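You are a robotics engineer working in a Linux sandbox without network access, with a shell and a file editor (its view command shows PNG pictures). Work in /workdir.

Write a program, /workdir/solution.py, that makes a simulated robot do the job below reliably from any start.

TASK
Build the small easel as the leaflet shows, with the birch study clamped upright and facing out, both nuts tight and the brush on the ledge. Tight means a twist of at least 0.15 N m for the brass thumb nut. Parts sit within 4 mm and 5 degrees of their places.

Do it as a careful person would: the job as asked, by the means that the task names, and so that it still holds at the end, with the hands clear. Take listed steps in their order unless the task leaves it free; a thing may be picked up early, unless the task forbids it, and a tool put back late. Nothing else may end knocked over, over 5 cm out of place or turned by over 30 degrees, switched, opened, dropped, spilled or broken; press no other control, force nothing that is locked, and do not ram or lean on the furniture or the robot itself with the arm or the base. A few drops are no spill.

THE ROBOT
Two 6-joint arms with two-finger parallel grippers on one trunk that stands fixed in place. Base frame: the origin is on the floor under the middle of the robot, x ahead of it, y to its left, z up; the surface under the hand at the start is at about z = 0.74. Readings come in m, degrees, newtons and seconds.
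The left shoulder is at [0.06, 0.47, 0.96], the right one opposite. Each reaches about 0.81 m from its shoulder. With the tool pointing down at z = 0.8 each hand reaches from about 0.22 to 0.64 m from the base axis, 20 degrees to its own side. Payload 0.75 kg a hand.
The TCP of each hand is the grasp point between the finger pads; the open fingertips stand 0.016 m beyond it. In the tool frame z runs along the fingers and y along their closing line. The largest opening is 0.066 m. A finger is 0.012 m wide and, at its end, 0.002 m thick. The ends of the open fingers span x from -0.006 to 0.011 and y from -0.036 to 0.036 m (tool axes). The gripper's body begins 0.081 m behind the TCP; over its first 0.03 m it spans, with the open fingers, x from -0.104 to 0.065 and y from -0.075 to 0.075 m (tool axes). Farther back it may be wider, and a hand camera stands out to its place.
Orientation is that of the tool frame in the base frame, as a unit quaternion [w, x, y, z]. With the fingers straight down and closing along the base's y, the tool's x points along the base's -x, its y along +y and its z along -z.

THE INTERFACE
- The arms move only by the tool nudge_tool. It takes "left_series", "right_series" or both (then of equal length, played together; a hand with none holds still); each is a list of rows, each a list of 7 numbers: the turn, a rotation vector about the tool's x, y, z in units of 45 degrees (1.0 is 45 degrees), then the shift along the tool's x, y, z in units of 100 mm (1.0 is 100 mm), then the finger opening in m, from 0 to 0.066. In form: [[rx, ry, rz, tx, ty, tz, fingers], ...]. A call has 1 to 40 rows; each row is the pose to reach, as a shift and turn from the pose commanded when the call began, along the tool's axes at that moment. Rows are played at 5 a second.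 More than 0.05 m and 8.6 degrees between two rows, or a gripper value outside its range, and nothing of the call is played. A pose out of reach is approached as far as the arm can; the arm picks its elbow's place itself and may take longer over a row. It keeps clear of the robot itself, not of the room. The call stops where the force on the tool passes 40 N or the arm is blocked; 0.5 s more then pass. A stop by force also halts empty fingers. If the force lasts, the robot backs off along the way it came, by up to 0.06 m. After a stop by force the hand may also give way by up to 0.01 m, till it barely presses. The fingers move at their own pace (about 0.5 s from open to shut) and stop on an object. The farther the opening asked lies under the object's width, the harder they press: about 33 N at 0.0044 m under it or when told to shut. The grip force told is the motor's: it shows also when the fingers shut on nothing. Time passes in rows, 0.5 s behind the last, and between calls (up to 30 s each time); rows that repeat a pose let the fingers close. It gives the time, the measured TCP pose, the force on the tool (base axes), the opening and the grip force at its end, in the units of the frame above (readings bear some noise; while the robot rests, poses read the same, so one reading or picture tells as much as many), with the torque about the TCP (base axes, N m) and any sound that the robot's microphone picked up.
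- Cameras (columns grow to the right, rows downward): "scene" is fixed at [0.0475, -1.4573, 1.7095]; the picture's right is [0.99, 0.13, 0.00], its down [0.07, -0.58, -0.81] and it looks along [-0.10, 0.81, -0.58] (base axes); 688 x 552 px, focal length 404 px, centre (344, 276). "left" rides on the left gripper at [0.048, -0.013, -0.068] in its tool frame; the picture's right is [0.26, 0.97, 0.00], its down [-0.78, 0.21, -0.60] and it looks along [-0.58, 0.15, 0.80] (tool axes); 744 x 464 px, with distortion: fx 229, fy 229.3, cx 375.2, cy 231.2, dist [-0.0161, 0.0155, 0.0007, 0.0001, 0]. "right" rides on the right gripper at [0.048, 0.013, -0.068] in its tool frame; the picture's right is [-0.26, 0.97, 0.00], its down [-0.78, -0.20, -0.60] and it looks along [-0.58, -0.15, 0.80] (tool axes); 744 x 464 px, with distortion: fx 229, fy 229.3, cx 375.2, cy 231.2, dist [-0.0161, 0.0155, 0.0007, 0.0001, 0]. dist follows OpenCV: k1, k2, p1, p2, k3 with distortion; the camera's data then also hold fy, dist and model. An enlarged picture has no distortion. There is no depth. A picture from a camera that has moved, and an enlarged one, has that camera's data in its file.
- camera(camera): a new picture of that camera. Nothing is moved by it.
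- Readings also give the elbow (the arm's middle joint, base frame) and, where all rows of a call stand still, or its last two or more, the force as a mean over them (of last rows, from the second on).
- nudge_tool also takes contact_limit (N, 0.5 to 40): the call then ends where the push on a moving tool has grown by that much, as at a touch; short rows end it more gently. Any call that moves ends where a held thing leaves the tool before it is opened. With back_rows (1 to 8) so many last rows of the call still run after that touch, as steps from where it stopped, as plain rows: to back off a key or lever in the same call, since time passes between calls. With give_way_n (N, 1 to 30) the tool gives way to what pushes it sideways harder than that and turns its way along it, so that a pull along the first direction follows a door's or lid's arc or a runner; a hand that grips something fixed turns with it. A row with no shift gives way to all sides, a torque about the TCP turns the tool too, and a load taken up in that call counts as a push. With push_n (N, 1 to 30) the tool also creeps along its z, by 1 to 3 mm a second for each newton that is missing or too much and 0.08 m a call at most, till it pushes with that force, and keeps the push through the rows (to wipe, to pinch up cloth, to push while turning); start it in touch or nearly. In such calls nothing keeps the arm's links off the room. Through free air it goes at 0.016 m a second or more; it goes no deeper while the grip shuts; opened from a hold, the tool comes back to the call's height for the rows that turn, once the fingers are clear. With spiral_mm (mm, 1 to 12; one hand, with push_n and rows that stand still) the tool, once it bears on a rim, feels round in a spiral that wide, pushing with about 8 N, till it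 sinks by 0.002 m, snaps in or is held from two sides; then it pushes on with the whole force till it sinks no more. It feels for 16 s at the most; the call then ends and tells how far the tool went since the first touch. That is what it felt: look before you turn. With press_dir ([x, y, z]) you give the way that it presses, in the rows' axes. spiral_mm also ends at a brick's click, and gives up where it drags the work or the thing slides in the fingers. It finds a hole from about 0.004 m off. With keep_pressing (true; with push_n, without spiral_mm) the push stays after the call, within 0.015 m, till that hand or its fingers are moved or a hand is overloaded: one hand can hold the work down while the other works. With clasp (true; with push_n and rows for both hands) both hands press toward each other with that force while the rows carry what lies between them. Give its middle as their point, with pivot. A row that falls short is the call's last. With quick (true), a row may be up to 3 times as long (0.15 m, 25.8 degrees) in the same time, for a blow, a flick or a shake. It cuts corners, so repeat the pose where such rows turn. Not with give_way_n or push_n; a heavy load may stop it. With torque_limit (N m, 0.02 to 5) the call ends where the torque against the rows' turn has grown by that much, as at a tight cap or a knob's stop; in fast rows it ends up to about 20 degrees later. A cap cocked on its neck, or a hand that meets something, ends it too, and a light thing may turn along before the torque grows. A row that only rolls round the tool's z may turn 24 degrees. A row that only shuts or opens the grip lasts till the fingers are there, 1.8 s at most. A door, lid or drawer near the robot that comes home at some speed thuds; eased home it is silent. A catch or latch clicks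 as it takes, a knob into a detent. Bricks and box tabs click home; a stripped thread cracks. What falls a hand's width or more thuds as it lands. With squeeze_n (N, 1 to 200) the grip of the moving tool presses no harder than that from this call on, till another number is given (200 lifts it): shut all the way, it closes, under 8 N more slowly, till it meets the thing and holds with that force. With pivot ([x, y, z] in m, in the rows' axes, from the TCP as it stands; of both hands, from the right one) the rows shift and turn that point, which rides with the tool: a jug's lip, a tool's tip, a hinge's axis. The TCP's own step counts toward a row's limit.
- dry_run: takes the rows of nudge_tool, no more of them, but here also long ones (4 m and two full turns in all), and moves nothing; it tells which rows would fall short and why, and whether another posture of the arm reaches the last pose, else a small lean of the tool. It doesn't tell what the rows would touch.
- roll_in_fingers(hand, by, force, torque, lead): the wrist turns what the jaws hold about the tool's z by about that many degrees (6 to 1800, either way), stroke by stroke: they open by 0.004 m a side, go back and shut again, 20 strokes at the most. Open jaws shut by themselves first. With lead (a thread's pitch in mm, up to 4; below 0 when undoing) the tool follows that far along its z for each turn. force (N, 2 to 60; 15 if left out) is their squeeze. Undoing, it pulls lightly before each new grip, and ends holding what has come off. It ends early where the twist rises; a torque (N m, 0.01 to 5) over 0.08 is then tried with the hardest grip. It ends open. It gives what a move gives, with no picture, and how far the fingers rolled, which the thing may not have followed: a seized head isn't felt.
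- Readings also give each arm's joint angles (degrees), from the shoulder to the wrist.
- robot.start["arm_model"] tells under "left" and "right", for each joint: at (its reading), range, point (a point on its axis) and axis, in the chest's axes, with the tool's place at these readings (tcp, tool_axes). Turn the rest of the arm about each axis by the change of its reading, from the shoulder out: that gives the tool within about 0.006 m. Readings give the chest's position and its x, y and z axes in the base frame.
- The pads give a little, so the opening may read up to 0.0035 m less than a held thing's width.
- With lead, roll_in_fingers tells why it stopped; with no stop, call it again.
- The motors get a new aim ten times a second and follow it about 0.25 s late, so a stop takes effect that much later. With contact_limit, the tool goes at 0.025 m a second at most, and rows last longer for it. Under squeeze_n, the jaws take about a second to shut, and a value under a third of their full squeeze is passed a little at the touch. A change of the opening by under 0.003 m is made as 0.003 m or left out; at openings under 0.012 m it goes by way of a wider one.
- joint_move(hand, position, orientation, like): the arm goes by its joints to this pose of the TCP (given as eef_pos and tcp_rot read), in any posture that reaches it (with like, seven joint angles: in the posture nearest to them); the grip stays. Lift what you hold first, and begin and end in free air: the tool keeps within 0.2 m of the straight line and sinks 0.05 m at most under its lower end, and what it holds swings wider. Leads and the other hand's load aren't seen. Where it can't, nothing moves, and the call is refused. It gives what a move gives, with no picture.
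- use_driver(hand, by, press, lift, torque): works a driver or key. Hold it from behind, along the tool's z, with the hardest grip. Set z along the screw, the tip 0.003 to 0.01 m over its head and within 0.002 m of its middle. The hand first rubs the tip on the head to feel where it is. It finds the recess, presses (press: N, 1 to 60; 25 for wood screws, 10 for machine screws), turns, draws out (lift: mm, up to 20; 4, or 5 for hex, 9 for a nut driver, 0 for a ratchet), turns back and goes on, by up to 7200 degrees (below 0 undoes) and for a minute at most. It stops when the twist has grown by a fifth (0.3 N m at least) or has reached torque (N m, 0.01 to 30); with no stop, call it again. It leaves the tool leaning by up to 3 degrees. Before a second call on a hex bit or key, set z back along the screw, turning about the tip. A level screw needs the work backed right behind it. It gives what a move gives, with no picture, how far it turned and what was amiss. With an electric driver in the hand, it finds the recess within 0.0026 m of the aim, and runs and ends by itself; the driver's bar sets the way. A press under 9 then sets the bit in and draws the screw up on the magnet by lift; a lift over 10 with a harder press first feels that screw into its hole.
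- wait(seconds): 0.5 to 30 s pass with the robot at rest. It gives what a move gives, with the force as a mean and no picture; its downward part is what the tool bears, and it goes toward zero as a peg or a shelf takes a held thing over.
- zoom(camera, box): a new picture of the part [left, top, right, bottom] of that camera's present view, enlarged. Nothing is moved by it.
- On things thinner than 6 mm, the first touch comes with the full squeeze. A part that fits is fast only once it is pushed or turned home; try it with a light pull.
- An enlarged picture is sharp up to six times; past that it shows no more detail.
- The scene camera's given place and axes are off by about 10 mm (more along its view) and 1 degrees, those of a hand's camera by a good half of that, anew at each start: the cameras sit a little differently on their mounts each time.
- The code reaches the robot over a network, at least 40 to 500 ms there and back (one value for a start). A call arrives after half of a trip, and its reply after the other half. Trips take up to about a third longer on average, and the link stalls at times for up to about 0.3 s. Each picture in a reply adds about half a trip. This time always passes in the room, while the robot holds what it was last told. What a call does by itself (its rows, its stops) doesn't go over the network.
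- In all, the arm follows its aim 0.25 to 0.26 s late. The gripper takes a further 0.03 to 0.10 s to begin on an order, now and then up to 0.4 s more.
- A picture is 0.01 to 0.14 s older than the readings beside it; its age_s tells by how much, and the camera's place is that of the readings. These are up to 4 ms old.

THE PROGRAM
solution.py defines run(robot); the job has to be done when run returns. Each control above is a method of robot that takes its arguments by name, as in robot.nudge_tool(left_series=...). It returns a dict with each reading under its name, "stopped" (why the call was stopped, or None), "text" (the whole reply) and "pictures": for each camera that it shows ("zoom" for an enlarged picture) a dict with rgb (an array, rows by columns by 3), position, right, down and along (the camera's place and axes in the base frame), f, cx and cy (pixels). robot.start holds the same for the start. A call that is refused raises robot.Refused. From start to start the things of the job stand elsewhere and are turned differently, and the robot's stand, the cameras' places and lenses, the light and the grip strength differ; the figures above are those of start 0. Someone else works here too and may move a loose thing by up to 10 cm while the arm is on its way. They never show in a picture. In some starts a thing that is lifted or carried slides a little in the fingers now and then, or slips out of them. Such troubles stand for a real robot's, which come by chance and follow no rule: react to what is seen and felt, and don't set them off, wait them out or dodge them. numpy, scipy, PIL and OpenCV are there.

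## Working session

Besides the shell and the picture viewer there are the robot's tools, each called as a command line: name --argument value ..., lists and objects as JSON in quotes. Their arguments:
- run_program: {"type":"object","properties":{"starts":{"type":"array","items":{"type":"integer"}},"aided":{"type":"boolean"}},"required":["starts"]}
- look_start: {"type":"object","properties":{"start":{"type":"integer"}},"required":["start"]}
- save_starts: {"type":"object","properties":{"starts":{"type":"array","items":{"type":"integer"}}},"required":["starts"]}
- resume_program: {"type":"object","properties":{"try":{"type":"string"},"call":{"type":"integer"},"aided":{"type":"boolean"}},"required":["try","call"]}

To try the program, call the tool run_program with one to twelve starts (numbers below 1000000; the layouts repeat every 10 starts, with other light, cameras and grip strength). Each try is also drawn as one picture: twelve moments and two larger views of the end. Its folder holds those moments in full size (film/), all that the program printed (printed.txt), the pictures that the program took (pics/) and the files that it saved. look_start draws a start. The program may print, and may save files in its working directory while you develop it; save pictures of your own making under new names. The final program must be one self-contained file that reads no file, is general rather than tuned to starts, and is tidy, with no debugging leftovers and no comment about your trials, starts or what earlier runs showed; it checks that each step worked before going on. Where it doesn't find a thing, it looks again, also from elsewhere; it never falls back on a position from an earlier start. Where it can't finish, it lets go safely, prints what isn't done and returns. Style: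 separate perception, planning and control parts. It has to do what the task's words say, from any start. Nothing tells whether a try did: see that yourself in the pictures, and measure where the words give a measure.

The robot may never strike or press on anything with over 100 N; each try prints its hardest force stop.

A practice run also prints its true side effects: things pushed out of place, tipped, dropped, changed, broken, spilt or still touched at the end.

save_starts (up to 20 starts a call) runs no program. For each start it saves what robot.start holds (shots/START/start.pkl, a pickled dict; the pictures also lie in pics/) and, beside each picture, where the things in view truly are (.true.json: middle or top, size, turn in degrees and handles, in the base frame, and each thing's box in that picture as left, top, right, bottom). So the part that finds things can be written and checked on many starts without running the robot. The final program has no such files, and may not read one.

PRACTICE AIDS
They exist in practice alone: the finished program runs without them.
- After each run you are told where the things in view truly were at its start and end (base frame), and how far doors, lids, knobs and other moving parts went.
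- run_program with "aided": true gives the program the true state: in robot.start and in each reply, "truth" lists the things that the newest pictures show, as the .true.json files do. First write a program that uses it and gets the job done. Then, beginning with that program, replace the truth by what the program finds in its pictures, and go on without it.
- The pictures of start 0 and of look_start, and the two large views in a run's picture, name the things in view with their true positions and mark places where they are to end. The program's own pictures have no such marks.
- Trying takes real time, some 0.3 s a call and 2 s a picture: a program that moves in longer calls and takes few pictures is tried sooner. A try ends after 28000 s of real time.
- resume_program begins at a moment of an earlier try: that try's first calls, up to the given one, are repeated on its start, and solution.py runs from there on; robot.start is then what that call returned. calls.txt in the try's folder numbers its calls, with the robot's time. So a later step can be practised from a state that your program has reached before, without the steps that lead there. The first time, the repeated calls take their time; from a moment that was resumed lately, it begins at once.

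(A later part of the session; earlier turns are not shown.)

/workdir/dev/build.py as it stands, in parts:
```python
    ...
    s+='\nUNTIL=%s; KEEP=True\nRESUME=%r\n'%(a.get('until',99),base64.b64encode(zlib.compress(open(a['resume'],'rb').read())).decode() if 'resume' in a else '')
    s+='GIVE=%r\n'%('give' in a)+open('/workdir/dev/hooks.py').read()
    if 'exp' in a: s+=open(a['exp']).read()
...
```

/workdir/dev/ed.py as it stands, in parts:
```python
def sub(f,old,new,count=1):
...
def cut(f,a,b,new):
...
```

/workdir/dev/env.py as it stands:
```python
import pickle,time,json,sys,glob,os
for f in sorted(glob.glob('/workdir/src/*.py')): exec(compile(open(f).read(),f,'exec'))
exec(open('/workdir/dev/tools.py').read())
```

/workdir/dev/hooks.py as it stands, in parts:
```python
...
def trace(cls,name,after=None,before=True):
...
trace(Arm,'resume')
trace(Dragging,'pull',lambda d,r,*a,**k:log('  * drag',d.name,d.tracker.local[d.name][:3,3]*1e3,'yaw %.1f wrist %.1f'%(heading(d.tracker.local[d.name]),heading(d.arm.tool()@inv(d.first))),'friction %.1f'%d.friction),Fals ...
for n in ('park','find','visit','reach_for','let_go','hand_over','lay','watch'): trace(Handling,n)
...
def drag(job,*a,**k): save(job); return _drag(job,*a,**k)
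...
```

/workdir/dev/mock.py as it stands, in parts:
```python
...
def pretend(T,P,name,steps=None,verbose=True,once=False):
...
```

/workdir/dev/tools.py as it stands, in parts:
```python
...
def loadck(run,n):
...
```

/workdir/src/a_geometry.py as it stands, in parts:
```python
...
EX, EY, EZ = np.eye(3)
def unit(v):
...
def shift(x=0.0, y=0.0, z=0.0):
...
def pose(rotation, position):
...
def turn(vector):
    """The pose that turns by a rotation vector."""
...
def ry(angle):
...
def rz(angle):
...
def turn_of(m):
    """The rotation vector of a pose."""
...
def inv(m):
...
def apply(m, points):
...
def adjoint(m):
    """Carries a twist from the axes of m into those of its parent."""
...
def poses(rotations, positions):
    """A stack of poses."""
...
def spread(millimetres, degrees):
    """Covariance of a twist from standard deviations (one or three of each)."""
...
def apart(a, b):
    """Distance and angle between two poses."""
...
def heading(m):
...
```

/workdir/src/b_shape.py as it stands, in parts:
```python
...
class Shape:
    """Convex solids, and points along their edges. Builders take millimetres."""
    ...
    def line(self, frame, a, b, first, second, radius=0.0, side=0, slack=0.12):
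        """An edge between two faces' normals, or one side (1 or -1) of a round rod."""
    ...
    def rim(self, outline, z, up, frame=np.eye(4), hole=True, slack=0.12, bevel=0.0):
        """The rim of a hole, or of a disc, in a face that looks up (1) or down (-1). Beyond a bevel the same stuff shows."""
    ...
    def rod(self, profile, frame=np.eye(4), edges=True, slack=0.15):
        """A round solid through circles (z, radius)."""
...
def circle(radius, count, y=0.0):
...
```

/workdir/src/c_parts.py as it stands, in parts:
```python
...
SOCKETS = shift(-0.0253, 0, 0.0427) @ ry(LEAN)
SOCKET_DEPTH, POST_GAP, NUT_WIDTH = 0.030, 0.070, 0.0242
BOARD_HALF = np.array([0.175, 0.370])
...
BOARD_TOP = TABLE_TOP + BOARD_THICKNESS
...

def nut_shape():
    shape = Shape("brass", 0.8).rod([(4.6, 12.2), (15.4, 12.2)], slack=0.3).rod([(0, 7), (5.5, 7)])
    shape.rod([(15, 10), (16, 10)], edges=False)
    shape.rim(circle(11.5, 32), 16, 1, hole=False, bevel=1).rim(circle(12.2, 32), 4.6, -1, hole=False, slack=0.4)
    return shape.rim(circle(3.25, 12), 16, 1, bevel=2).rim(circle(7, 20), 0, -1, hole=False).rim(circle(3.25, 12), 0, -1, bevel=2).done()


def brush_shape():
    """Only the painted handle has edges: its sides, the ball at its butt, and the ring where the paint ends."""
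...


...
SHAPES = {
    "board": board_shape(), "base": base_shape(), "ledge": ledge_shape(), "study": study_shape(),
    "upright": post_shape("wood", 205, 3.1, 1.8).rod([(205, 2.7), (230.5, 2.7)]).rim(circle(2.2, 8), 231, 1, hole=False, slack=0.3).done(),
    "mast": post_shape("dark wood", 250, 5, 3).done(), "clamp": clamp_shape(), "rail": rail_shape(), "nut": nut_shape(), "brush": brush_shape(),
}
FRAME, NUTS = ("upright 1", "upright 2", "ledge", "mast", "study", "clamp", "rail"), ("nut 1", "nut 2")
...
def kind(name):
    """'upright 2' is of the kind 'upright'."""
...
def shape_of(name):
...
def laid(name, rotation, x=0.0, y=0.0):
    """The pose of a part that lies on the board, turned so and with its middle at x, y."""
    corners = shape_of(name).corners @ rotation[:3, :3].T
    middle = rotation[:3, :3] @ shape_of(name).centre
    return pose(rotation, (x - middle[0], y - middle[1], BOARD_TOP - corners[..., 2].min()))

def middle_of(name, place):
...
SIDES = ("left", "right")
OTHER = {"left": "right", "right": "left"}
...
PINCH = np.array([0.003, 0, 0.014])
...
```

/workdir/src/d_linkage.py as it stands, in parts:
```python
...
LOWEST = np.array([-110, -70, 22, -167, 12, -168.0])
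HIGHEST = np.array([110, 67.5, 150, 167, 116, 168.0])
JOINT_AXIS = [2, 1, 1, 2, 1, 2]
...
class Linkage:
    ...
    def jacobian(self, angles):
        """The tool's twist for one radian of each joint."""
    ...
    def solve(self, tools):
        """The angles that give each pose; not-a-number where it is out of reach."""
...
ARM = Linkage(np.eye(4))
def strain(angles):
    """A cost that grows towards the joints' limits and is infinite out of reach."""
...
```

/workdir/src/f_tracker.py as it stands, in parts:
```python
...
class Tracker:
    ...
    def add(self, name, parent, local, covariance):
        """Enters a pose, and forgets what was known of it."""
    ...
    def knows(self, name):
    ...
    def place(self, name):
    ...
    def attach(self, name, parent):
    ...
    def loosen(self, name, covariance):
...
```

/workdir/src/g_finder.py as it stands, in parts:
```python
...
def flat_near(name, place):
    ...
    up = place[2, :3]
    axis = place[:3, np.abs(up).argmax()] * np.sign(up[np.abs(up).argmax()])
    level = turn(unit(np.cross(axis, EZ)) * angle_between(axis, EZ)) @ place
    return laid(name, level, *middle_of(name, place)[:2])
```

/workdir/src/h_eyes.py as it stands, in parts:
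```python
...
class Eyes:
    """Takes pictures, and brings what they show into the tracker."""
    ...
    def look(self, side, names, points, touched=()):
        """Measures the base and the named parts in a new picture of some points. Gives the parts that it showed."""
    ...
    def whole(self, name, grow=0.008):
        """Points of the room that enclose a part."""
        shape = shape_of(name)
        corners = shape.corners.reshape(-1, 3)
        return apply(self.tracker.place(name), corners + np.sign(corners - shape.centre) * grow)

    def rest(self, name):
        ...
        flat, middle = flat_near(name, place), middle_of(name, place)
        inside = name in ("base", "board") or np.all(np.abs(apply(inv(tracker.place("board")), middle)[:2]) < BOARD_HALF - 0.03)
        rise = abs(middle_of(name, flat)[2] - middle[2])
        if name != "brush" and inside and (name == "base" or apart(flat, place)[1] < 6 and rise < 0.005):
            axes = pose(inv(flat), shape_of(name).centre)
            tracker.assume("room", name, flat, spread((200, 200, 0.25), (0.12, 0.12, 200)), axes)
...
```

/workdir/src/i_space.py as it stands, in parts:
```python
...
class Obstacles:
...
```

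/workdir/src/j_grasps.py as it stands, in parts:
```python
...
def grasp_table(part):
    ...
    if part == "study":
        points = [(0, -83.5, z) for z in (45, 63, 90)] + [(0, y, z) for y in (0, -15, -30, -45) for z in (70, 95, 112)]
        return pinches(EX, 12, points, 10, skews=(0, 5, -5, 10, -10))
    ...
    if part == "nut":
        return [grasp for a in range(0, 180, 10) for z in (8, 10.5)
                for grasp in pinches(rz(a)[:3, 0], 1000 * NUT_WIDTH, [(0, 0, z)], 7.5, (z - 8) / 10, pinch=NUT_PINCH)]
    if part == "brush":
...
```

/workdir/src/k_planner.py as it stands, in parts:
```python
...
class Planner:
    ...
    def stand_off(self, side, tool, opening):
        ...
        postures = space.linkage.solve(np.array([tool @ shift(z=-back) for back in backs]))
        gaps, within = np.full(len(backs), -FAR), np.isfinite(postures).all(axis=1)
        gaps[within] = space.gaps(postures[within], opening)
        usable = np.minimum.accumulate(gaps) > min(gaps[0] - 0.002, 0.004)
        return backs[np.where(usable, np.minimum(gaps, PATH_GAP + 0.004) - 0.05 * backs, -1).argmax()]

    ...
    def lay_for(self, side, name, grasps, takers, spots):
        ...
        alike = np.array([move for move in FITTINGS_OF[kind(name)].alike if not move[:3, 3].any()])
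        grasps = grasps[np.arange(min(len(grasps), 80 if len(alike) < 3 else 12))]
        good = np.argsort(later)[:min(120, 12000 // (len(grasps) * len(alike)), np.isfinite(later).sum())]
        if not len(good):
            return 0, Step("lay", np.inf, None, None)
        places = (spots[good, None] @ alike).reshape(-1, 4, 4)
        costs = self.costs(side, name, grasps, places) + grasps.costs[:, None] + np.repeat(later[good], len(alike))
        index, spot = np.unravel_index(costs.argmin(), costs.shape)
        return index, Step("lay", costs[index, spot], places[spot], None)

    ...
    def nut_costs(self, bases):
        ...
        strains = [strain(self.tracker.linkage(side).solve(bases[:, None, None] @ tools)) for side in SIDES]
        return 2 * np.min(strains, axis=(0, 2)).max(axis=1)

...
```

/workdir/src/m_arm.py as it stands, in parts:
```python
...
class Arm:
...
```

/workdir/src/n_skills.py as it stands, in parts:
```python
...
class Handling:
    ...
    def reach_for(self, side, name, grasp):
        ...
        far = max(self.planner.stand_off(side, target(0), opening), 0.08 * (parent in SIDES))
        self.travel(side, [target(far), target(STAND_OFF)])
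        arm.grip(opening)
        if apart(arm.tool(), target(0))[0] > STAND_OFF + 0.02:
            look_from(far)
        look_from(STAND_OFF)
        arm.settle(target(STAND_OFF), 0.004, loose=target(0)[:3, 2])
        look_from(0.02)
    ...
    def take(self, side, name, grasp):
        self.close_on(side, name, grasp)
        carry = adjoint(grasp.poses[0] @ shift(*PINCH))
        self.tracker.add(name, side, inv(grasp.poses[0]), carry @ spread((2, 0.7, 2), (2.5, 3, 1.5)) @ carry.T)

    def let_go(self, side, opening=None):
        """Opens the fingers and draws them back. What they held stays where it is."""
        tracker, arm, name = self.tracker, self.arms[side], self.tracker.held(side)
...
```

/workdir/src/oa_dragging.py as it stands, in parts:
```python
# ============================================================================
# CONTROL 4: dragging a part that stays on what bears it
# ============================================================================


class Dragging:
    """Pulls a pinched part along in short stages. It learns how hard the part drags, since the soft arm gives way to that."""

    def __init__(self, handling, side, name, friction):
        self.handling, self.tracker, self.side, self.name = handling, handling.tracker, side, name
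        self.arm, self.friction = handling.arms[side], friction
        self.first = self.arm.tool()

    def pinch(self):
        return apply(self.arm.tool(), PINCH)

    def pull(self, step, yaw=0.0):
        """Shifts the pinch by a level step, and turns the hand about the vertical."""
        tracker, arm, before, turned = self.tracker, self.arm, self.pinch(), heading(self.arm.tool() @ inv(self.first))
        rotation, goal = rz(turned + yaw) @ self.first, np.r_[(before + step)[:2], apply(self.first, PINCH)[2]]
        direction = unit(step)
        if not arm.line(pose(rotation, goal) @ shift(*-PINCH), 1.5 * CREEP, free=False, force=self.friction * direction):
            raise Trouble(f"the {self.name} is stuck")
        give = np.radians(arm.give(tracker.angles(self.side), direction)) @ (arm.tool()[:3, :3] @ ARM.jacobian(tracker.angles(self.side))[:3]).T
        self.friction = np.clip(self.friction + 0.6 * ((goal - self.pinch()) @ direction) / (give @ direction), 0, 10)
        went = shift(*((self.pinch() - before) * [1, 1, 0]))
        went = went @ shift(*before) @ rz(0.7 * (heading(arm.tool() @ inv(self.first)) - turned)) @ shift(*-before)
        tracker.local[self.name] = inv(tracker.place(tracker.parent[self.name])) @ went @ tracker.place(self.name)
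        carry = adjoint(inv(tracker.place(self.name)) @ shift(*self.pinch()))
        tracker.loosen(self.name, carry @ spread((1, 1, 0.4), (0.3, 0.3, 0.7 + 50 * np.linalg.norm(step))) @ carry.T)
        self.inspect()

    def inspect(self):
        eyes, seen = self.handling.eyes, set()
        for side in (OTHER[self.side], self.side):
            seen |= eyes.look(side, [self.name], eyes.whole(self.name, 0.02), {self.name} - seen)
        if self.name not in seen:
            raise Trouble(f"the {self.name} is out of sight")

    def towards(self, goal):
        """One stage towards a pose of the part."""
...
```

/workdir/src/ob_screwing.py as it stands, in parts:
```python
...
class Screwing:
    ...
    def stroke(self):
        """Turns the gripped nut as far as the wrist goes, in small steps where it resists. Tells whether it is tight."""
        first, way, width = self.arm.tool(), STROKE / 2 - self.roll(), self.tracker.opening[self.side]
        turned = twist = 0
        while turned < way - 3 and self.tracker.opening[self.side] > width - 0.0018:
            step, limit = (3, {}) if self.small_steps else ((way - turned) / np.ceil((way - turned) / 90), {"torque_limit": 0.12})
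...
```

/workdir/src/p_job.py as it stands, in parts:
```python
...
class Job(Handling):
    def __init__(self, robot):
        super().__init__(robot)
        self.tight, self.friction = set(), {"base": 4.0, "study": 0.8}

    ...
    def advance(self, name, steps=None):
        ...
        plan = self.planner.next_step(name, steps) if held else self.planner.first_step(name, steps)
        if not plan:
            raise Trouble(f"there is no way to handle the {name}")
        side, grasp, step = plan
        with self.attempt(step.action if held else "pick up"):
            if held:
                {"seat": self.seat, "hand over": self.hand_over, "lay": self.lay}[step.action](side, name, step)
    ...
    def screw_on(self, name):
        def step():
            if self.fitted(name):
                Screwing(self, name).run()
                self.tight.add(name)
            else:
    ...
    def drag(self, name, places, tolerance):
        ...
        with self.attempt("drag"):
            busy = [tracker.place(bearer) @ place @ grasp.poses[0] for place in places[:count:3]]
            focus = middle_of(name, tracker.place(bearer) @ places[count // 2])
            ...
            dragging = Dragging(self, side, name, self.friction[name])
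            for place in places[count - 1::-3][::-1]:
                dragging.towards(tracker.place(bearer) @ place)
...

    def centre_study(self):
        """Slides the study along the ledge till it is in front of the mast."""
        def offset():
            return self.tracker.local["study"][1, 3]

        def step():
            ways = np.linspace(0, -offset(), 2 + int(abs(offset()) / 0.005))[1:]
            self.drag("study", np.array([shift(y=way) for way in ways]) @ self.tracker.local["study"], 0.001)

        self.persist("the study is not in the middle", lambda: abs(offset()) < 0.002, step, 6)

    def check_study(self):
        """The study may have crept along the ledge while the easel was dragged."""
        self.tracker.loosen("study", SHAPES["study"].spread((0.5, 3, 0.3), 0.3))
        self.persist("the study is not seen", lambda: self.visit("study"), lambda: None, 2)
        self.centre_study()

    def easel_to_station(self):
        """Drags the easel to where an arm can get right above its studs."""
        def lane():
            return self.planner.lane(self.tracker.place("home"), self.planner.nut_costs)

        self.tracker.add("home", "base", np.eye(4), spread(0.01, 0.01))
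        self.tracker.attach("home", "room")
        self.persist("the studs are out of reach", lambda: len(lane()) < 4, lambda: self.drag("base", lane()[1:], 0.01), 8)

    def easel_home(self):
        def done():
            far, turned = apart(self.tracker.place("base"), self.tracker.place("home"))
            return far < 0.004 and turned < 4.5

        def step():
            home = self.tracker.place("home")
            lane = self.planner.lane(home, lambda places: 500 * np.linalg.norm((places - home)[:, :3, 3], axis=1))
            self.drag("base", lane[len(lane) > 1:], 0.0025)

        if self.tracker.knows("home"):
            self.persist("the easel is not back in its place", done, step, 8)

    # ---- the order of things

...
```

View /workdir/pics/m.png

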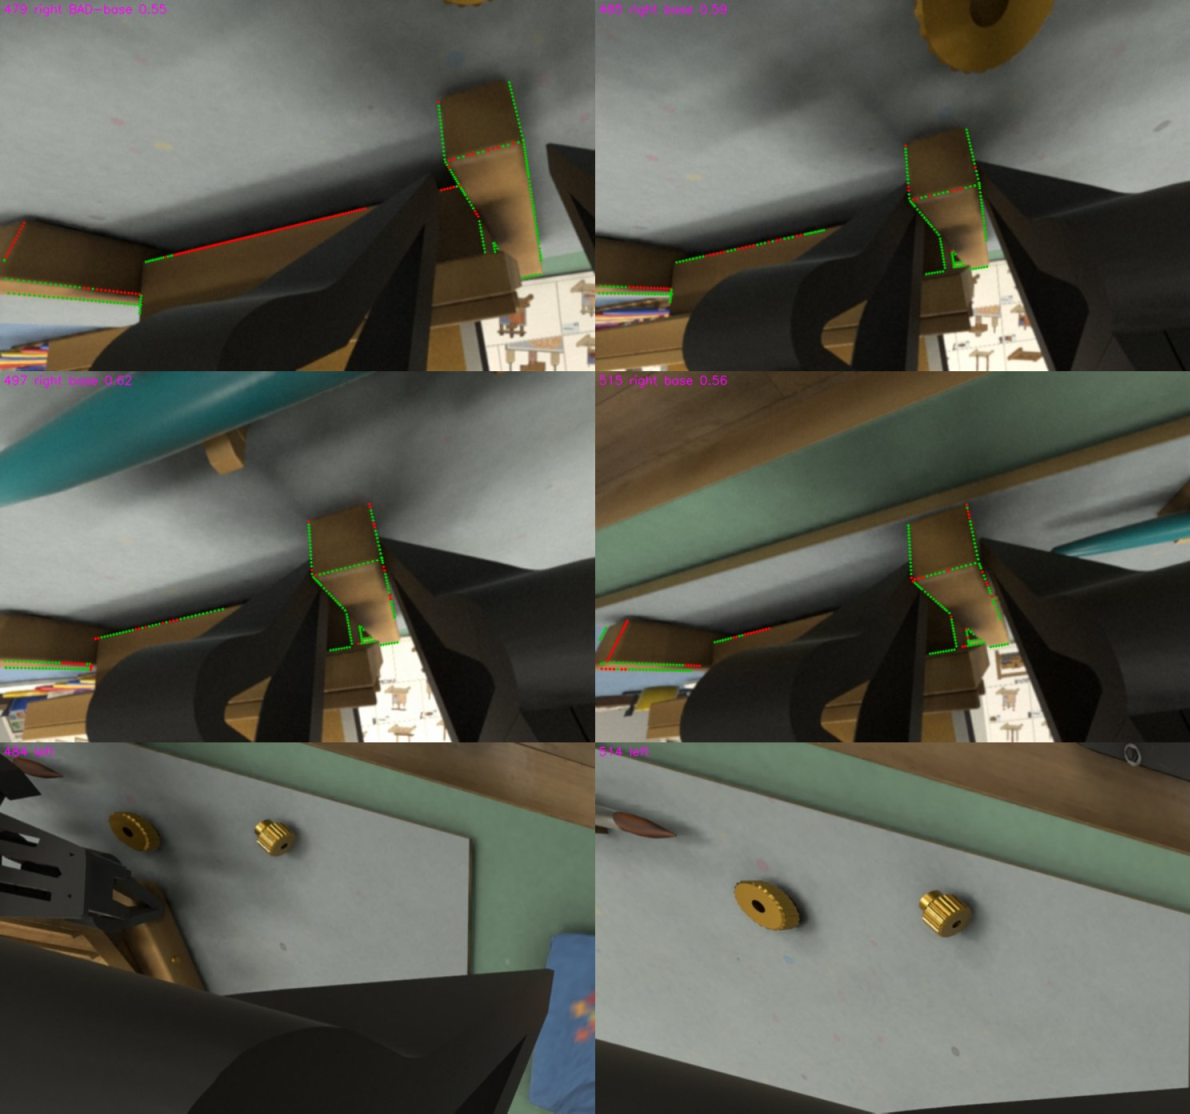

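```bash
cd /workdir; cat dev/ed.py; grep -n "def turn_of\|def turn\b\|def turn(\|def heading\|def apart\|def blend" -A6 src/a_*.py | grep -v '^--$' | cut -c1-150; cat > dev/e1.py <<'E'
exec(open('/workdir/dev/ed.py').read())
cut('c_','def nut_shape():','def brush_shape():','''def nut_shape():
    shape = Shape("brass", 0.8).rod([(5.9, 12.65), (15.4, 12.65)], slack=0.3).rod([(0, 7.6), (6.8, 7.6)])
    shape.rod([(15, 10), (16, 10)], edges=False)
    shape.rim(circle(11.55, 32), 16, 1, hole=False, bevel=1).rim(circle(12.4, 32), 5.9, -1, hole=False, slack=0.55)
    return shape.rim(circle(3.35, 12), 16, 1, bevel=2).rim(circle(7.55, 20), 0, -1, hole=False).rim(circle(3.35, 12), 0, -1, bevel=2).done()


''')
sub('c_','''    corners = shape_of(name).corners @ rotation[:3, :3].T
    middle = rotation[:3, :3] @ shape_of(name).centre
    return pose(rotation, (x - middle[0], y - middle[1], BOARD_TOP - corners[..., 2].min()))''','''    shape = shape_of(name)
    heights = (shape.point if kind(name) == "nut" else shape.corners) @ rotation[2, :3]
    middle = rotation[:3, :3] @ shape.centre
    return pose(rotation, (x - middle[0], y - middle[1], BOARD_TOP - heights.min()))''')
sub('g_','''    axis = place[:3, np.abs(up).argmax()] * np.sign(up[np.abs(up).argmax()])
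''','''    on_rim = kind(name) == "nut" and abs(up[2]) < 0.7
    axis = place[:3, :3] @ unit(up * ((1, 1, 0) if on_rim else np.abs(up) == np.abs(up).max()))
''')
cut('h_','        inside = name in ("base", "board") or np.all','            axes = pose(inv(flat)','''        margin = min(0.03, shape_of(name).size.max() / 2)
        inside = name in ("base", "board") or np.all(np.abs(apply(inv(tracker.place("board")), middle)[:2]) < BOARD_HALF - margin)
        rise, tilt = middle[2] - middle_of(name, flat)[2], 12 if kind(name) == "nut" else 6
        if name != "brush" and inside and (name == "base" or apart(flat, place)[1] < tilt and -0.015 < rise < 0.005):
''')
sub('j_','''for a in range(0, 180, 10) for z in (8, 10.5)
                for grasp in pinches(rz(a)[:3, 0], 1000 * NUT_WIDTH, [(0, 0, z)], 7.5, (z - 8) / 10, pinch=NUT_PINCH)]''','''for a in range(0, 180, 10) for deeper, cost in ((0.0027, 0), (0.0003, 0.25))
                for grasp in pinches(rz(a)[:3, 0], 1000 * NUT_WIDTH, [(0, 0, 10.7)], 7.5, cost, pinch=NUT_PINCH - deeper * EZ)]''')
sub('j_','points = [(0, -83.5, z) for z in (45, 63, 90)] +','points = [(0, y, z) for y in (-83.5, 83.5) for z in (45, 63, 90)] +')
sub('d_','167, 116, 168.0','167, 119, 168.0')
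sub('k_','''        grasps = grasps[np.arange(min(len(grasps), 80 if len(alike) < 3 else 12))]
        good = np.argsort(later)[:min(120, 12000 // (len(grasps) * len(alike)), np.isfinite(later).sum())]
        if not len(good):
            return 0, Step("lay", np.inf, None, None)
        places = (spots[good, None] @ alike).reshape(-1, 4, 4)
        costs = self.costs(side, name, grasps, places) + grasps.costs[:, None] + np.repeat(later[good], len(alike))
        index, spot = np.unravel_index(costs.argmin(), costs.shape)
        return index, Step("lay", costs[index, spot], places[spot], None)''','''        if not np.isfinite(later).any():
            return 0, Step("lay", np.inf, None, None)
        slants = ((spots[0] @ alike)[:, 2, :3] @ grasps.poses[:, :3, 2].T).min(axis=0)
        tried = np.argsort(grasps.costs + 10 * np.maximum(slants + 0.7, 0))[:80 if len(alike) < 3 else 12]
        good = np.argsort(later)[:min(120, 12000 // (len(tried) * len(alike)), np.isfinite(later).sum())]
        places = (spots[good, None] @ alike).reshape(-1, 4, 4)
        costs = self.costs(side, name, grasps[tried], places) + grasps.costs[tried, None] + np.repeat(later[good], len(alike))
        index, spot = np.unravel_index(costs.argmin(), costs.shape)
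        return tried[index], Step("lay", costs[index, spot], places[spot], None)''')
sub('k_','''        gaps, within = np.full(len(backs), -FAR), np.isfinite(postures).all(axis=1)
''','''        gaps, within = np.full(len(backs), -FAR), np.isfinite(postures).all(axis=1)
        if not within[0]:
            return STAND_OFF / 2
''')
sub('k_','''        return 2 * np.min(strains, axis=(0, 2)).max(axis=1)''','''        return np.maximum(2 * np.min(strains, axis=(0, 2)).max(axis=1), 0.2)''')
sub('n_','''        self.travel(side, [target(far), target(STAND_OFF)])
        arm.grip(opening)
        if apart(arm.tool(), target(0))[0] > STAND_OFF + 0.02:
            look_from(far)
        look_from(STAND_OFF)
        arm.settle(target(STAND_OFF), 0.004, loose=target(0)[:3, 2])''','''        near = min(far, STAND_OFF)
        self.travel(side, [target(far), target(near)])
        arm.grip(opening)
        if apart(arm.tool(), target(0))[0] > near + 0.02:
            look_from(far)
        look_from(near)
        arm.settle(target(near), 0.004, loose=target(0)[:3, 2])''')
sub('ob_','''        first, way, width = self.arm.tool(), STROKE / 2 - self.roll(), self.tracker.opening[self.side]
        turned = twist = 0
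''','''        first, width = self.arm.tool(), self.tracker.opening[self.side]
        ahead = np.arange(3, STROKE / 2 - self.roll(), 3)
        way = 3 * np.logical_and.accumulate(np.isfinite(self.arm.solve(self.turned(first, ahead).reshape(-1, 4, 4))[:, 0])).sum()
        turned = twist = 0
''')
open('/workdir/src/oa_dragging.py','w').write('''# ============================================================================
# CONTROL 4: dragging a part that stays on what bears it
# ============================================================================

# pulls: the usual and the hardest pull in newtons. turns: how far the hand may turn about the room's axes to steer the part.
Drag = collections.namedtuple("Drag", "pulls turns")
DRAGS = {"base": Drag((5, 10), np.array([0, 0, 20])), "study": Drag((1, 2.5), np.array([0, 3, 2.5]))}


class Dragging:
    """Pulls a pinched part along in short stages. It learns how hard the part drags, since the soft arm gives way to that."""

    def __init__(self, handling, side, name):
        self.handling, self.tracker, self.side, self.name = handling, handling.tracker, side, name
        self.arm, self.drag = handling.arms[side], DRAGS[name]
        self.first, self.friction = self.arm.tool(), self.drag.pulls[0]

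    def pinch(self):
        return apply(self.arm.tool(), PINCH)

    def wrist(self):
        return turn_of(self.arm.tool() @ inv(self.first))

    def pull(self, step, wrist):
        """Shifts the pinch by a level step, and brings the hand to a turn. Gives by how far the pinch fell short."""
        tracker, arm, before, turned = self.tracker, self.arm, self.pinch(), self.wrist()
        goal, direction = np.r_[(before + step)[:2], apply(self.first, PINCH)[2]], unit(step)
        if not arm.line(pose(turn(wrist) @ self.first, goal) @ shift(*-PINCH), 1.5 * CREEP, free=False, force=self.friction * direction):
            raise Trouble(f"the {self.name} is stuck")
        short, angles = (goal - self.pinch()) @ direction, tracker.angles(self.side)
        give = np.radians(arm.give(angles, direction)) @ (arm.tool()[:3, :3] @ ARM.jacobian(angles)[:3]).T
        self.friction = np.clip(self.friction + 0.6 * short / (give @ direction), 0, self.drag.pulls[1])
        went = shift(*((self.pinch() - before) * [1, 1, 0]))
        went = went @ shift(*before) @ turn(0.7 * (self.wrist() - turned) * (self.drag.turns > 0)) @ shift(*-before)
        tracker.local[self.name] = inv(tracker.place(tracker.parent[self.name])) @ went @ tracker.place(self.name)
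        carry = adjoint(inv(tracker.place(self.name)) @ shift(*self.pinch()))
        tracker.loosen(self.name, carry @ spread((1, 1, 0.4), (0.3, 0.3, 0.7 + 50 * np.linalg.norm(step))) @ carry.T)
        return short

    def inspect(self):
        eyes, names, seen = self.handling.eyes, ["base", "study"], set()
        for side in (OTHER[self.side], self.side):
            seen |= eyes.look(side, names, np.vstack([eyes.whole(name, 0.02) for name in names]), set(names) - seen)
        if self.name not in seen:
            raise Trouble(f"the {self.name} is out of sight")

    def towards(self, goal):
        """One stage towards a pose of the part."""
        move, hardest = goal @ inv(self.tracker.place(self.name)), self.friction == self.drag.pulls[1]
        wrist = np.clip(self.wrist() + np.clip(turn_of(move), -6, 6), -self.drag.turns, self.drag.turns)
        step = (apply(move, self.pinch()) - self.pinch()) * [1, 1, 0]
        short = self.pull(step, wrist)
        self.inspect()
        if hardest and short > max(0.004, 0.6 * np.linalg.norm(step)):
            raise Trouble(f"the {self.name} does not slide")


''')
sub('p_','''self.tight, self.friction = set(), {"base": 4.0, "study": 0.8}''','''self.tight = set()''')
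sub('p_','''        if not plan:
            raise Trouble(f"there is no way to handle the {name}")''','''        if not plan:
            if not held:
                self.locate(name)
                self.eyes.rest(name)
            raise Trouble(f"there is no way to handle the {name}")''')
sub('p_','''        def step():
            if self.fitted(name):''','''        def step():
            if not any(map(self.tracker.held, SIDES)):
                self.easel_to_station(1.6)
            if self.fitted(name):''')
cut('p_','''            busy = [tracker.place(bearer) @ place @ grasp''','''            for place in places[count - 1::-3]''','''            self.close_on(side, name, grasp)
            busy = [tracker.place(bearer) @ place @ grasp.poses[0] for place in places[count - 1::-3]]
            focus = middle_of(name, tracker.place(bearer) @ places[count // 2]) + 0.05 * EZ * (name == "base")
            self.watch(OTHER[side], focus, ["base", "study"], busy + [busy[0] @ shift(z=-STAND_OFF)], distances=(0.25, 0.45), elevations=(20, 65))
            dragging = Dragging(self, side, name)
''')
cut('p_','    def centre_study(self):','    def easel_home(self):','''    def centre_study(self):
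        """Slides the study along the ledge till it is in front of the mast. Till its leading edge has passed
        the far upright, it is held off the posts."""
        tracker, seat = self.tracker, SOCKETS @ FITTINGS_OF["study"].seats[0]

        def done():
            tracker.loosen("study", SHAPES["study"].spread((0.5, 2, 0.3), 0.3))
            if not self.visit("study"):
                raise Trouble("the study is not seen")
            return abs(tracker.local["study"][1, 3]) < 0.0018

        def step():
            offset = tracker.local["study"][1, 3]
            ways = np.linspace(offset, 0, 2 + int(abs(offset) / 0.0028))[1:]
            self.drag("study", np.array([shift(y=y) @ seat @ (rz(1) if y < -0.01 else ry(1.7)) for y in ways]), 0.001)

        self.persist("the study is not in the middle", done, step, 8)

    def check_study(self):
        """The study may have crept along the ledge while the easel was dragged."""
        try:
            self.centre_study()
        except Trouble as trouble:
            print("Not done:", trouble)
            self.recover()

    def easel_to_station(self, content=0.4):
        """Drags the easel to where an arm can get right above its studs. With each try, it is content with more strain."""
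        tracker, planner, bounds = self.tracker, self.planner, itertools.count(content, 0.35)

        def step():
            lane = planner.lane(tracker.place("home"), planner.nut_costs)
            self.drag("base", lane[len(lane) > 1:], 0.01)

        if not tracker.knows("home"):
            tracker.add("home", "base", np.eye(4), spread(0.01, 0.01))
            tracker.attach("home", "room")
        self.persist("the studs are out of reach", lambda: planner.nut_costs(tracker.place("base")[None])[0] < next(bounds), step, 8)

''')
sub('dev/hooks.py',"""'yaw %.1f wrist %.1f'%(heading(d.tracker.local[d.name]),heading(d.arm.tool()@inv(d.first))),'friction %.1f'%d.friction),False)""","""'yaw %.1f wrist %.1f'%(heading(d.tracker.local[d.name]),d.wrist()[2]),'friction %.1f'%d.friction,'study',(d.tracker.local['study'][:3,3]*1e3),turn_of(inv(SOCKETS)@d.tracker.local['study'])),False)""")
sub('dev/hooks.py',"trace(Dragging,'pull',","trace(Dragging,'inspect',")
E
python dev/e1.py; python dev/t42.py 030_start32 27 "nut 2" | tail -1; ls runs/030_start37/ck00*; cat dev/t33.py
```

```text
def sub(f,old,new,count=1):
    import glob
    p=glob.glob('/workdir/src/'+f+'*.py')[0] if '/' not in f else f; s=open(p).read()
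    assert old in s,(f,old[:60]); open(p,'w').write(s.replace(old,new) if count==0 else s.replace(old,new,count))
def cut(f,a,b,new):
    import glob
    p=glob.glob('/workdir/src/'+f+'*.py')[0] if '/' not in f else f; s=open(p).read()
    i=s.index(a); j=s.index(b,i+1) if b else len(s); open(p,'w').write(s[:i]+new+s[j:])
43:def turn(vector):
44-    """The pose that turns by a rotation vector."""
45-    m = np.eye(4)
46-    m[:3, :3] = cv2.Rodrigues(np.radians(np.asarray(vector, float)))[0]
47-    return m
48-
49-
62:def turn_of(m):
63-    """The rotation vector of a pose."""
64-    return Rotation.from_matrix(m[:3, :3]).as_rotvec(degrees=True)
65-
66-
67-def inv(m):
68-    return np.linalg.inv(m)
111:def apart(a, b):
112-    """Distance and angle between two poses."""
113-    cosine = (np.trace(a[:3, :3].T @ b[:3, :3]) - 1) / 2
114-    return float(np.linalg.norm(a[:3, 3] - b[:3, 3])), float(np.degrees(np.arccos(np.clip(cosine, -1, 1))))
115-
116-
117:def blend(a, b, share):
118-    """The pose part of the way from a to b."""
119-    return pose(a @ turn(turn_of(inv(a) @ b) * share), a[:3, 3] + (b - a)[:3, 3] * share)
120-
121-
122:def heading(m):
123-    return float(np.degrees(np.arctan2(m[1, 0], m[0, 0])))
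124-
125-
126-def wrap(angle):
127-    return (angle + 180.0) % 360.0 - 180.0
128-
 reach 0
runs/030_start37/ck0000.pkl
runs/030_start37/ck0035.pkl
runs/030_start37/ck0039.pkl
runs/030_start37/ck0040.pkl
runs/030_start37/ck0041.pkl
runs/030_start37/ck0042.pkl
runs/030_start37/ck0043.pkl
runs/030_start37/ck0044.pkl
runs/030_start37/ck0045.pkl
runs/030_start37/ck0046.pkl
runs/030_start37/ck0055.pkl
runs/030_start37/ck0076.pkl
runs/030_start37/ck0085.pkl
exec(open('dev/env.py').read()); exec(open('dev/mock.py').read()); np.set_printoptions(precision=3)
for n in sys.argv[1:]:
    if len(n)==1: T=world(int(n))
    else: cks=sorted(glob.glob(f'runs/{n}/ck*.pkl')); T=loadck(n,int(cks[1][-8:-4]))
    P=Planner(T); print('layout',n)
    for name in NUTS:
        if not T.knows(name): continue
        t=time.time(); later,lane=P.foresee()
        def allowed(spots):
            clear = Obstacles([(SHAPES["base"], place) for place in lane[::3]]).gaps_of(shape_of(name), spots, 0.03) > 0.025
            return clear & later.handy(name, spots)
        steps = functools.partial(P.lay_aside, allowed=allowed), *P.ways_down()
        for k in range(4):
            h=later.handy(name,T.place(name)[None])[0]; print('  ',name,middle_of(name,T.place(name)),'handy',h,'station',lane[-1,:2,3],'%.1fs'%(time.time()-t))
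            if h: break
            pretend(T,P,name,steps,once=True)
            if T.parent[name]!='room': breakTraceback (most recent call last):
  File "/workdir/dev/t42.py", line 10, in <module>
    if gp.min()<.002: print('  ',n,(gp>.002).sum(),gp.max().round(4))
       ~~~~~~^^
    return umr_minimum(a, axis, None, out, keepdims, initial, where)
ValueError: zero-size array to reduction operation minimum which has no identity
```

```bash
cd /workdir; cat dev/mock.py | head -60; cat > dev/t48.py <<'E'
exec(open('dev/env.py').read()); exec(open('dev/mock.py').read()); np.set_printoptions(precision=3)
for run,n,name in [('030_start37',40,None),('030_start32',29,'nut 2'),('030_start32',49,'nut 2'),('030_start32',75,'nut 2'),('030_start35',729,'nut 2'),('030_start31',30,'nut 1'),('030_start31',53,'nut 2')]:
    T=loadck(run,n); P=Planner(T); print('==',run,n)
    for name in [name] if name else NUTS:
        E=Eyes.__new__(Eyes); E.tracker=T; E.rest(name)
        later,lane=(P.foresee() if n<200 else (P,[T.place('base')]))
        def allowed(spots):
            clear = Obstacles([(SHAPES["base"], place) for place in lane[::3]]).gaps_of(shape_of(name), spots, 0.03) > 0.025
            return clear & later.handy(name, spots)
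        steps = (functools.partial(P.lay_aside, allowed=allowed), *P.ways_down()) if n<200 else None
        for k in range(3):
            t=time.time(); h=T.place(name)[2,2]>.97 and later.handy(name,T.place(name)[None])[0]; print('  ',name,middle_of(name,T.place(name)),'axis',T.place(name)[:3,2],'handy',h)
            if h: break
            pretend(T,P,name,steps,once=True)
            if T.parent[name]!='room': break
E
time python dev/t48.py 2>&1 | cut -c1-200
```

```text
BASES={0:(.507,-.12),1:(.457,-.07),2:(.507,-.07),3:(.507,-.02),4:(.507,-.02),5:(.457,-.12),6:(.557,-.02),7:(.457,-.07),8:(.507,-.02),9:(.457,-.07)}
def things(n):
    T={}
    for f in glob.glob(f'/workdir/shots/{n}/pics/*.true.json'):
        for t in json.load(open(f))['things']: T[(t['name'],tuple(np.round(t['centre'][:2],2)))]=t
    return list(T.values())
def world(n):
    T=Tracker([0,0,.96]); b=BASES[n]; cov=spread(.1,.1)
    T.add('base','room',shift(*b,.751),cov); T.add('board','room',shift(*b,.751)@BOARD_FROM_BASE,cov); T.add('study','room',T.place('board')@HOLDER,cov)
    T.add('brush','room',T.place('board')@RESTS@shift(z=.014),cov); c={'upright':0,'nut':0}
    for t in sorted(things(n),key=lambda t:t['centre'][1]):
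        k={'easel upright':'upright','easel mast':'mast','easel ledge':'ledge','easel clamp block':'clamp','easel head rail':'rail','brass thumb nut':'nut'}.get(t['name'])
        if not k: continue
        name=k
        if k in c: c[k]+=1; name=f'{k} {c[k]}'
        P=laid(name,rz(t['yaw']+90)@WAYS_TO_LIE[k][0],*t['centre'][:2])
        if k=='nut' and t['tilt']>20: P=pose(ry(t['tilt']),t['centre'])@shift(z=-.008)
        T.add(name,'room',P,cov)
    for s in SIDES: T.moved(s,T.linkage(s).solve(RESTING[s][0]))
    return T
def describe(T,side,tool): 
    z=tool[:3,2]; return 'az %.0f pitch %.0f q %s'%(np.degrees(np.arctan2(z[1],z[0])),np.degrees(np.arcsin(-z[2])),np.round(T.linkage(side).solve(tool)).astype(int))
def pretend(T,P,name,steps=None,verbose=True,once=False):
    t=time.time(); r=P.first_step(name,steps)
    for k in range(3):
        if not r: print('   ',name,'NO PLAN'); break
        side,g,step=r
        if T.parent[name]=='room':
            tool=T.place(name)@g.poses[0]; print(f'  {name}: {side} picks at',apply(g.poses[0],PINCH)*1e3,describe(T,side,tool))
            T.moved(side,T.linkage(side).solve(shift(z=.05)@tool)); T.add(name,side,inv(g.poses[0]),spread(.1,.1)); T.opening[side]=g.widths[0]
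        print(f'      {step.action} cost {step.cost:.1f}',describe(T,side,step.place@g.poses[0]),middle_of(name,step.place).round(3),'%.1fs'%(time.time()-t)); t=time.time()
        goal=T.linkage(side).solve((P.approach(name) if step.action=='seat' else shift(z=.05*(step.action=='lay')))@step.place@g.poses[0])
        if P.route(side,goal) is None: print('      NO ROUTE')
        T.moved(side,T.linkage(side).solve(RESTING[side][0])); T.opening[side]=.066
        if step.action=='hand over':
            o=OTHER[side]; T.moved(o,T.linkage(o).solve(step.place@step.grasp.poses[0])); T.add(name,o,inv(step.grasp.poses[0]),spread(.1,.1)); T.opening[o]=step.grasp.widths[0]
            print('         to',apply(step.grasp.poses[0],PINCH)*1e3); r=P.next_step(name,steps)
        elif step.action=='lay':
            T.add(name,'room',step.place,spread(.1,.1))
            if once: return
            r=P.first_step(name)
        else: T.add(name,'base',inv(T.place('base'))@step.place,spread(.1,.1)); return
    T.add(name,'base',inv(T.place('base'))@P.seats(name)[0],spread(.1,.1))
== 030_start37 40
   nut 1 [0.605 0.16  0.76 ] axis [-0.022  0.025  0.999] handy True
   nut 2 [ 0.62  -0.117  0.75 ] axis [ 0.998 -0.024 -0.05 ] handy False
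    nut 2 NO PLAN
== 030_start32 29
   nut 2 [0.672 0.252 0.754] axis [0.914 0.035 0.405] handy False
  nut 2: left picks at [ 0.3  0.  12.2] az -2 pitch 66 q [-22  60  50  11  47 150]
      lay cost 2.1 az -97 pitch 75 q [-53  57  53 -12  60 -40] [ 0.397 -0.033  0.763] 2.1s
   nut 2 [ 0.397 -0.033  0.763] axis [-0.992  0.123  0.   ] handy False
  nut 2: left picks at [ 1.352 -0.238 11.375] az -11 pitch 37 q [ -70   53   78   74   45 -120]
      lay cost 1.5 az 39 pitch 52 q [-33  51  73  46  53  80] [0.599 0.273 0.759] 1.3s
   nut 2 [0.599 0.273 0.759] axis [0. 0. 1.] handy True
== 030_start32 49
   nut 2 [0.339 0.16  0.764] axis [0.97  0.242 0.   ] handy False
  nut 2: left picks at [-0.675  0.     9.327] az -166 pitch 53 q [-34  48  81 -28  80 -36]
      lay cost 2.3 az -66 pitch 38 q [-15  57  70 -74  40 106] [0.632 0.184 0.759] 0.7s
   nut 2 [0.632 0.184 0.759] axis [0. 0. 1.] handy True
== 030_start32 75
   nut 2 [0.347 0.16  0.763] axis [0.566 0.825 0.   ] handy False
  nut 2: left picks at [-0.483  0.085 12.149] az 34 pitch 58 q [-63  36 102  41  54  30]
      hand over cost 2.8 az -27 pitch 34 q [ -68   32   50   40   57 -134] [ 0.405 -0.077  1.106] 1.7s
         to [ 0.     1.371 10.022]
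      lay cost 0.3 az 71 pitch 75 q [ 52  47  74   7  45 -23] [ 0.397 -0.013  0.759] 1.4s
   nut 2 [ 0.397 -0.013  0.759] axis [0. 0. 1.] handy True
== 030_start35 729
   nut 2 [ 0.301 -0.004  0.763] axis [-0.515 -0.857 -0.004] handy False
  nut 2: left picks at [ 0.836  0.147 13.67 ] az -116 pitch 45 q [-48  45  92 -65  46 -56]
      hand over cost 1.7 az -91 pitch 22 q [-27   8 113 -82  58 -87] [0.378 0.117 1.012] 0.8s
         to [ 0.26  -1.477  8.   ]
      seat cost 0.1 az -176 pitch 79 q [13 13 85  2 93 45] [ 0.432 -0.377  0.988] 0.4s
== 030_start31 30
   nut 1 [0.601 0.03  0.759] axis [-0. -0.  1.] handy False
  nut 1: left picks at [-0.872  0.504  9.549] az -30 pitch 53 q [-41  62  51  13  31 -21]
      lay cost 1.5 az -153 pitch 52 q [-45  48  80 -38  70 127] [0.298 0.057 0.759] 1.0s
   nut 1 [0.298 0.057 0.759] axis [0. 0. 1.] handy True
== 030_start31 53
   nut 2 [0.622 0.126 0.758] axis [0.78  0.01  0.625] handy False
  nut 2: left picks at [ 2.488 -1.436 11.835] az -15 pitch 58 q [-35  57  60  19  35 134]
      lay cost 0.6 az 1 pitch 82 q [-29  56  54   4  63 -32] [0.583 0.198 0.763] 3.0s
   nut 2 [0.583 0.198 0.763] axis [-1.    -0.017  0.   ] handy False
  nut 2: left picks at [ 1.102 -0.636 11.549] az 1 pitch 45 q [ -37   44   92   79   26 -106]
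      lay cost 1.5 az -78 pitch 45 q [-24  56  68 -58  43 -86] [0.579 0.106 0.759] 1.0s
   nut 2 [0.579 0.106 0.759] axis [0. 0. 1.] handy True
real	0m15.147s
user	0m14.949s
sys	0m0.625s
```

```bash
cd /workdir; ls; wc -l src/*.py; ls dev; ls runs | tail -20; df -h . | tail -1
```

```text
backup
dev
pics
runs
shots
solution.py
src
start0
   129 src/a_geometry.py
   133 src/b_shape.py
   184 src/c_parts.py
    82 src/d_linkage.py
   222 src/e_edges.py
   138 src/f_tracker.py
   108 src/g_finder.py
   220 src/h_eyes.py
   164 src/i_space.py
   119 src/j_grasps.py
   387 src/k_planner.py
   187 src/m_arm.py
   203 src/n_skills.py
   100 src/o_seating.py
    57 src/oa_dragging.py
   102 src/ob_screwing.py
   248 src/p_job.py
  2783 total
ba.py
build.py
cal.pkl
e1.py
e10.py
e11.py
e12.py
e13.py
e2.py
e3.py
e4.py
e5.py
e6.py
e7.py
e8.py
e9.py
ed.py
env.py
grip.pkl
hooks.py
kin.py
lg.sh
lib0.py
lib1.py
mock.py
mont.py
nutviews.pkl
p.json
parts_p.py
plot.py
t1.py
t10.py
t11.py
t12.py
t13.py
t14.py
t15.py
t16.py
t17.py
t18.py
t19.py
t2.py
t20.py
t21.py
t22.py
t23.py
t24.py
t25.py
t26.py
t27.py
t28.py
t29.py
t3.py
t30.py
t31.py
t32.py
t33.py
t34.py
t35.py
t36.py
t37.py
t38.py
t39.py
t4.py
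t40.py
t41.py
t42.py
t43.py
t44.py
t45.py
t46.py
t47.py
t48.py
t5.py
t6.py
t7.py
t8.py
t9.py
tools.py
v.py
024_start4
025_start4
026_start4
027_start21
027_start22
027_start25
027_start27
027_start29
028_start4
029_start4
030_start30
030_start31
030_start32
030_start33
030_start34
030_start35
030_start36
030_start37
030_start38
030_start39
/dev/vda        252G  4.8G   77G   6% /
```

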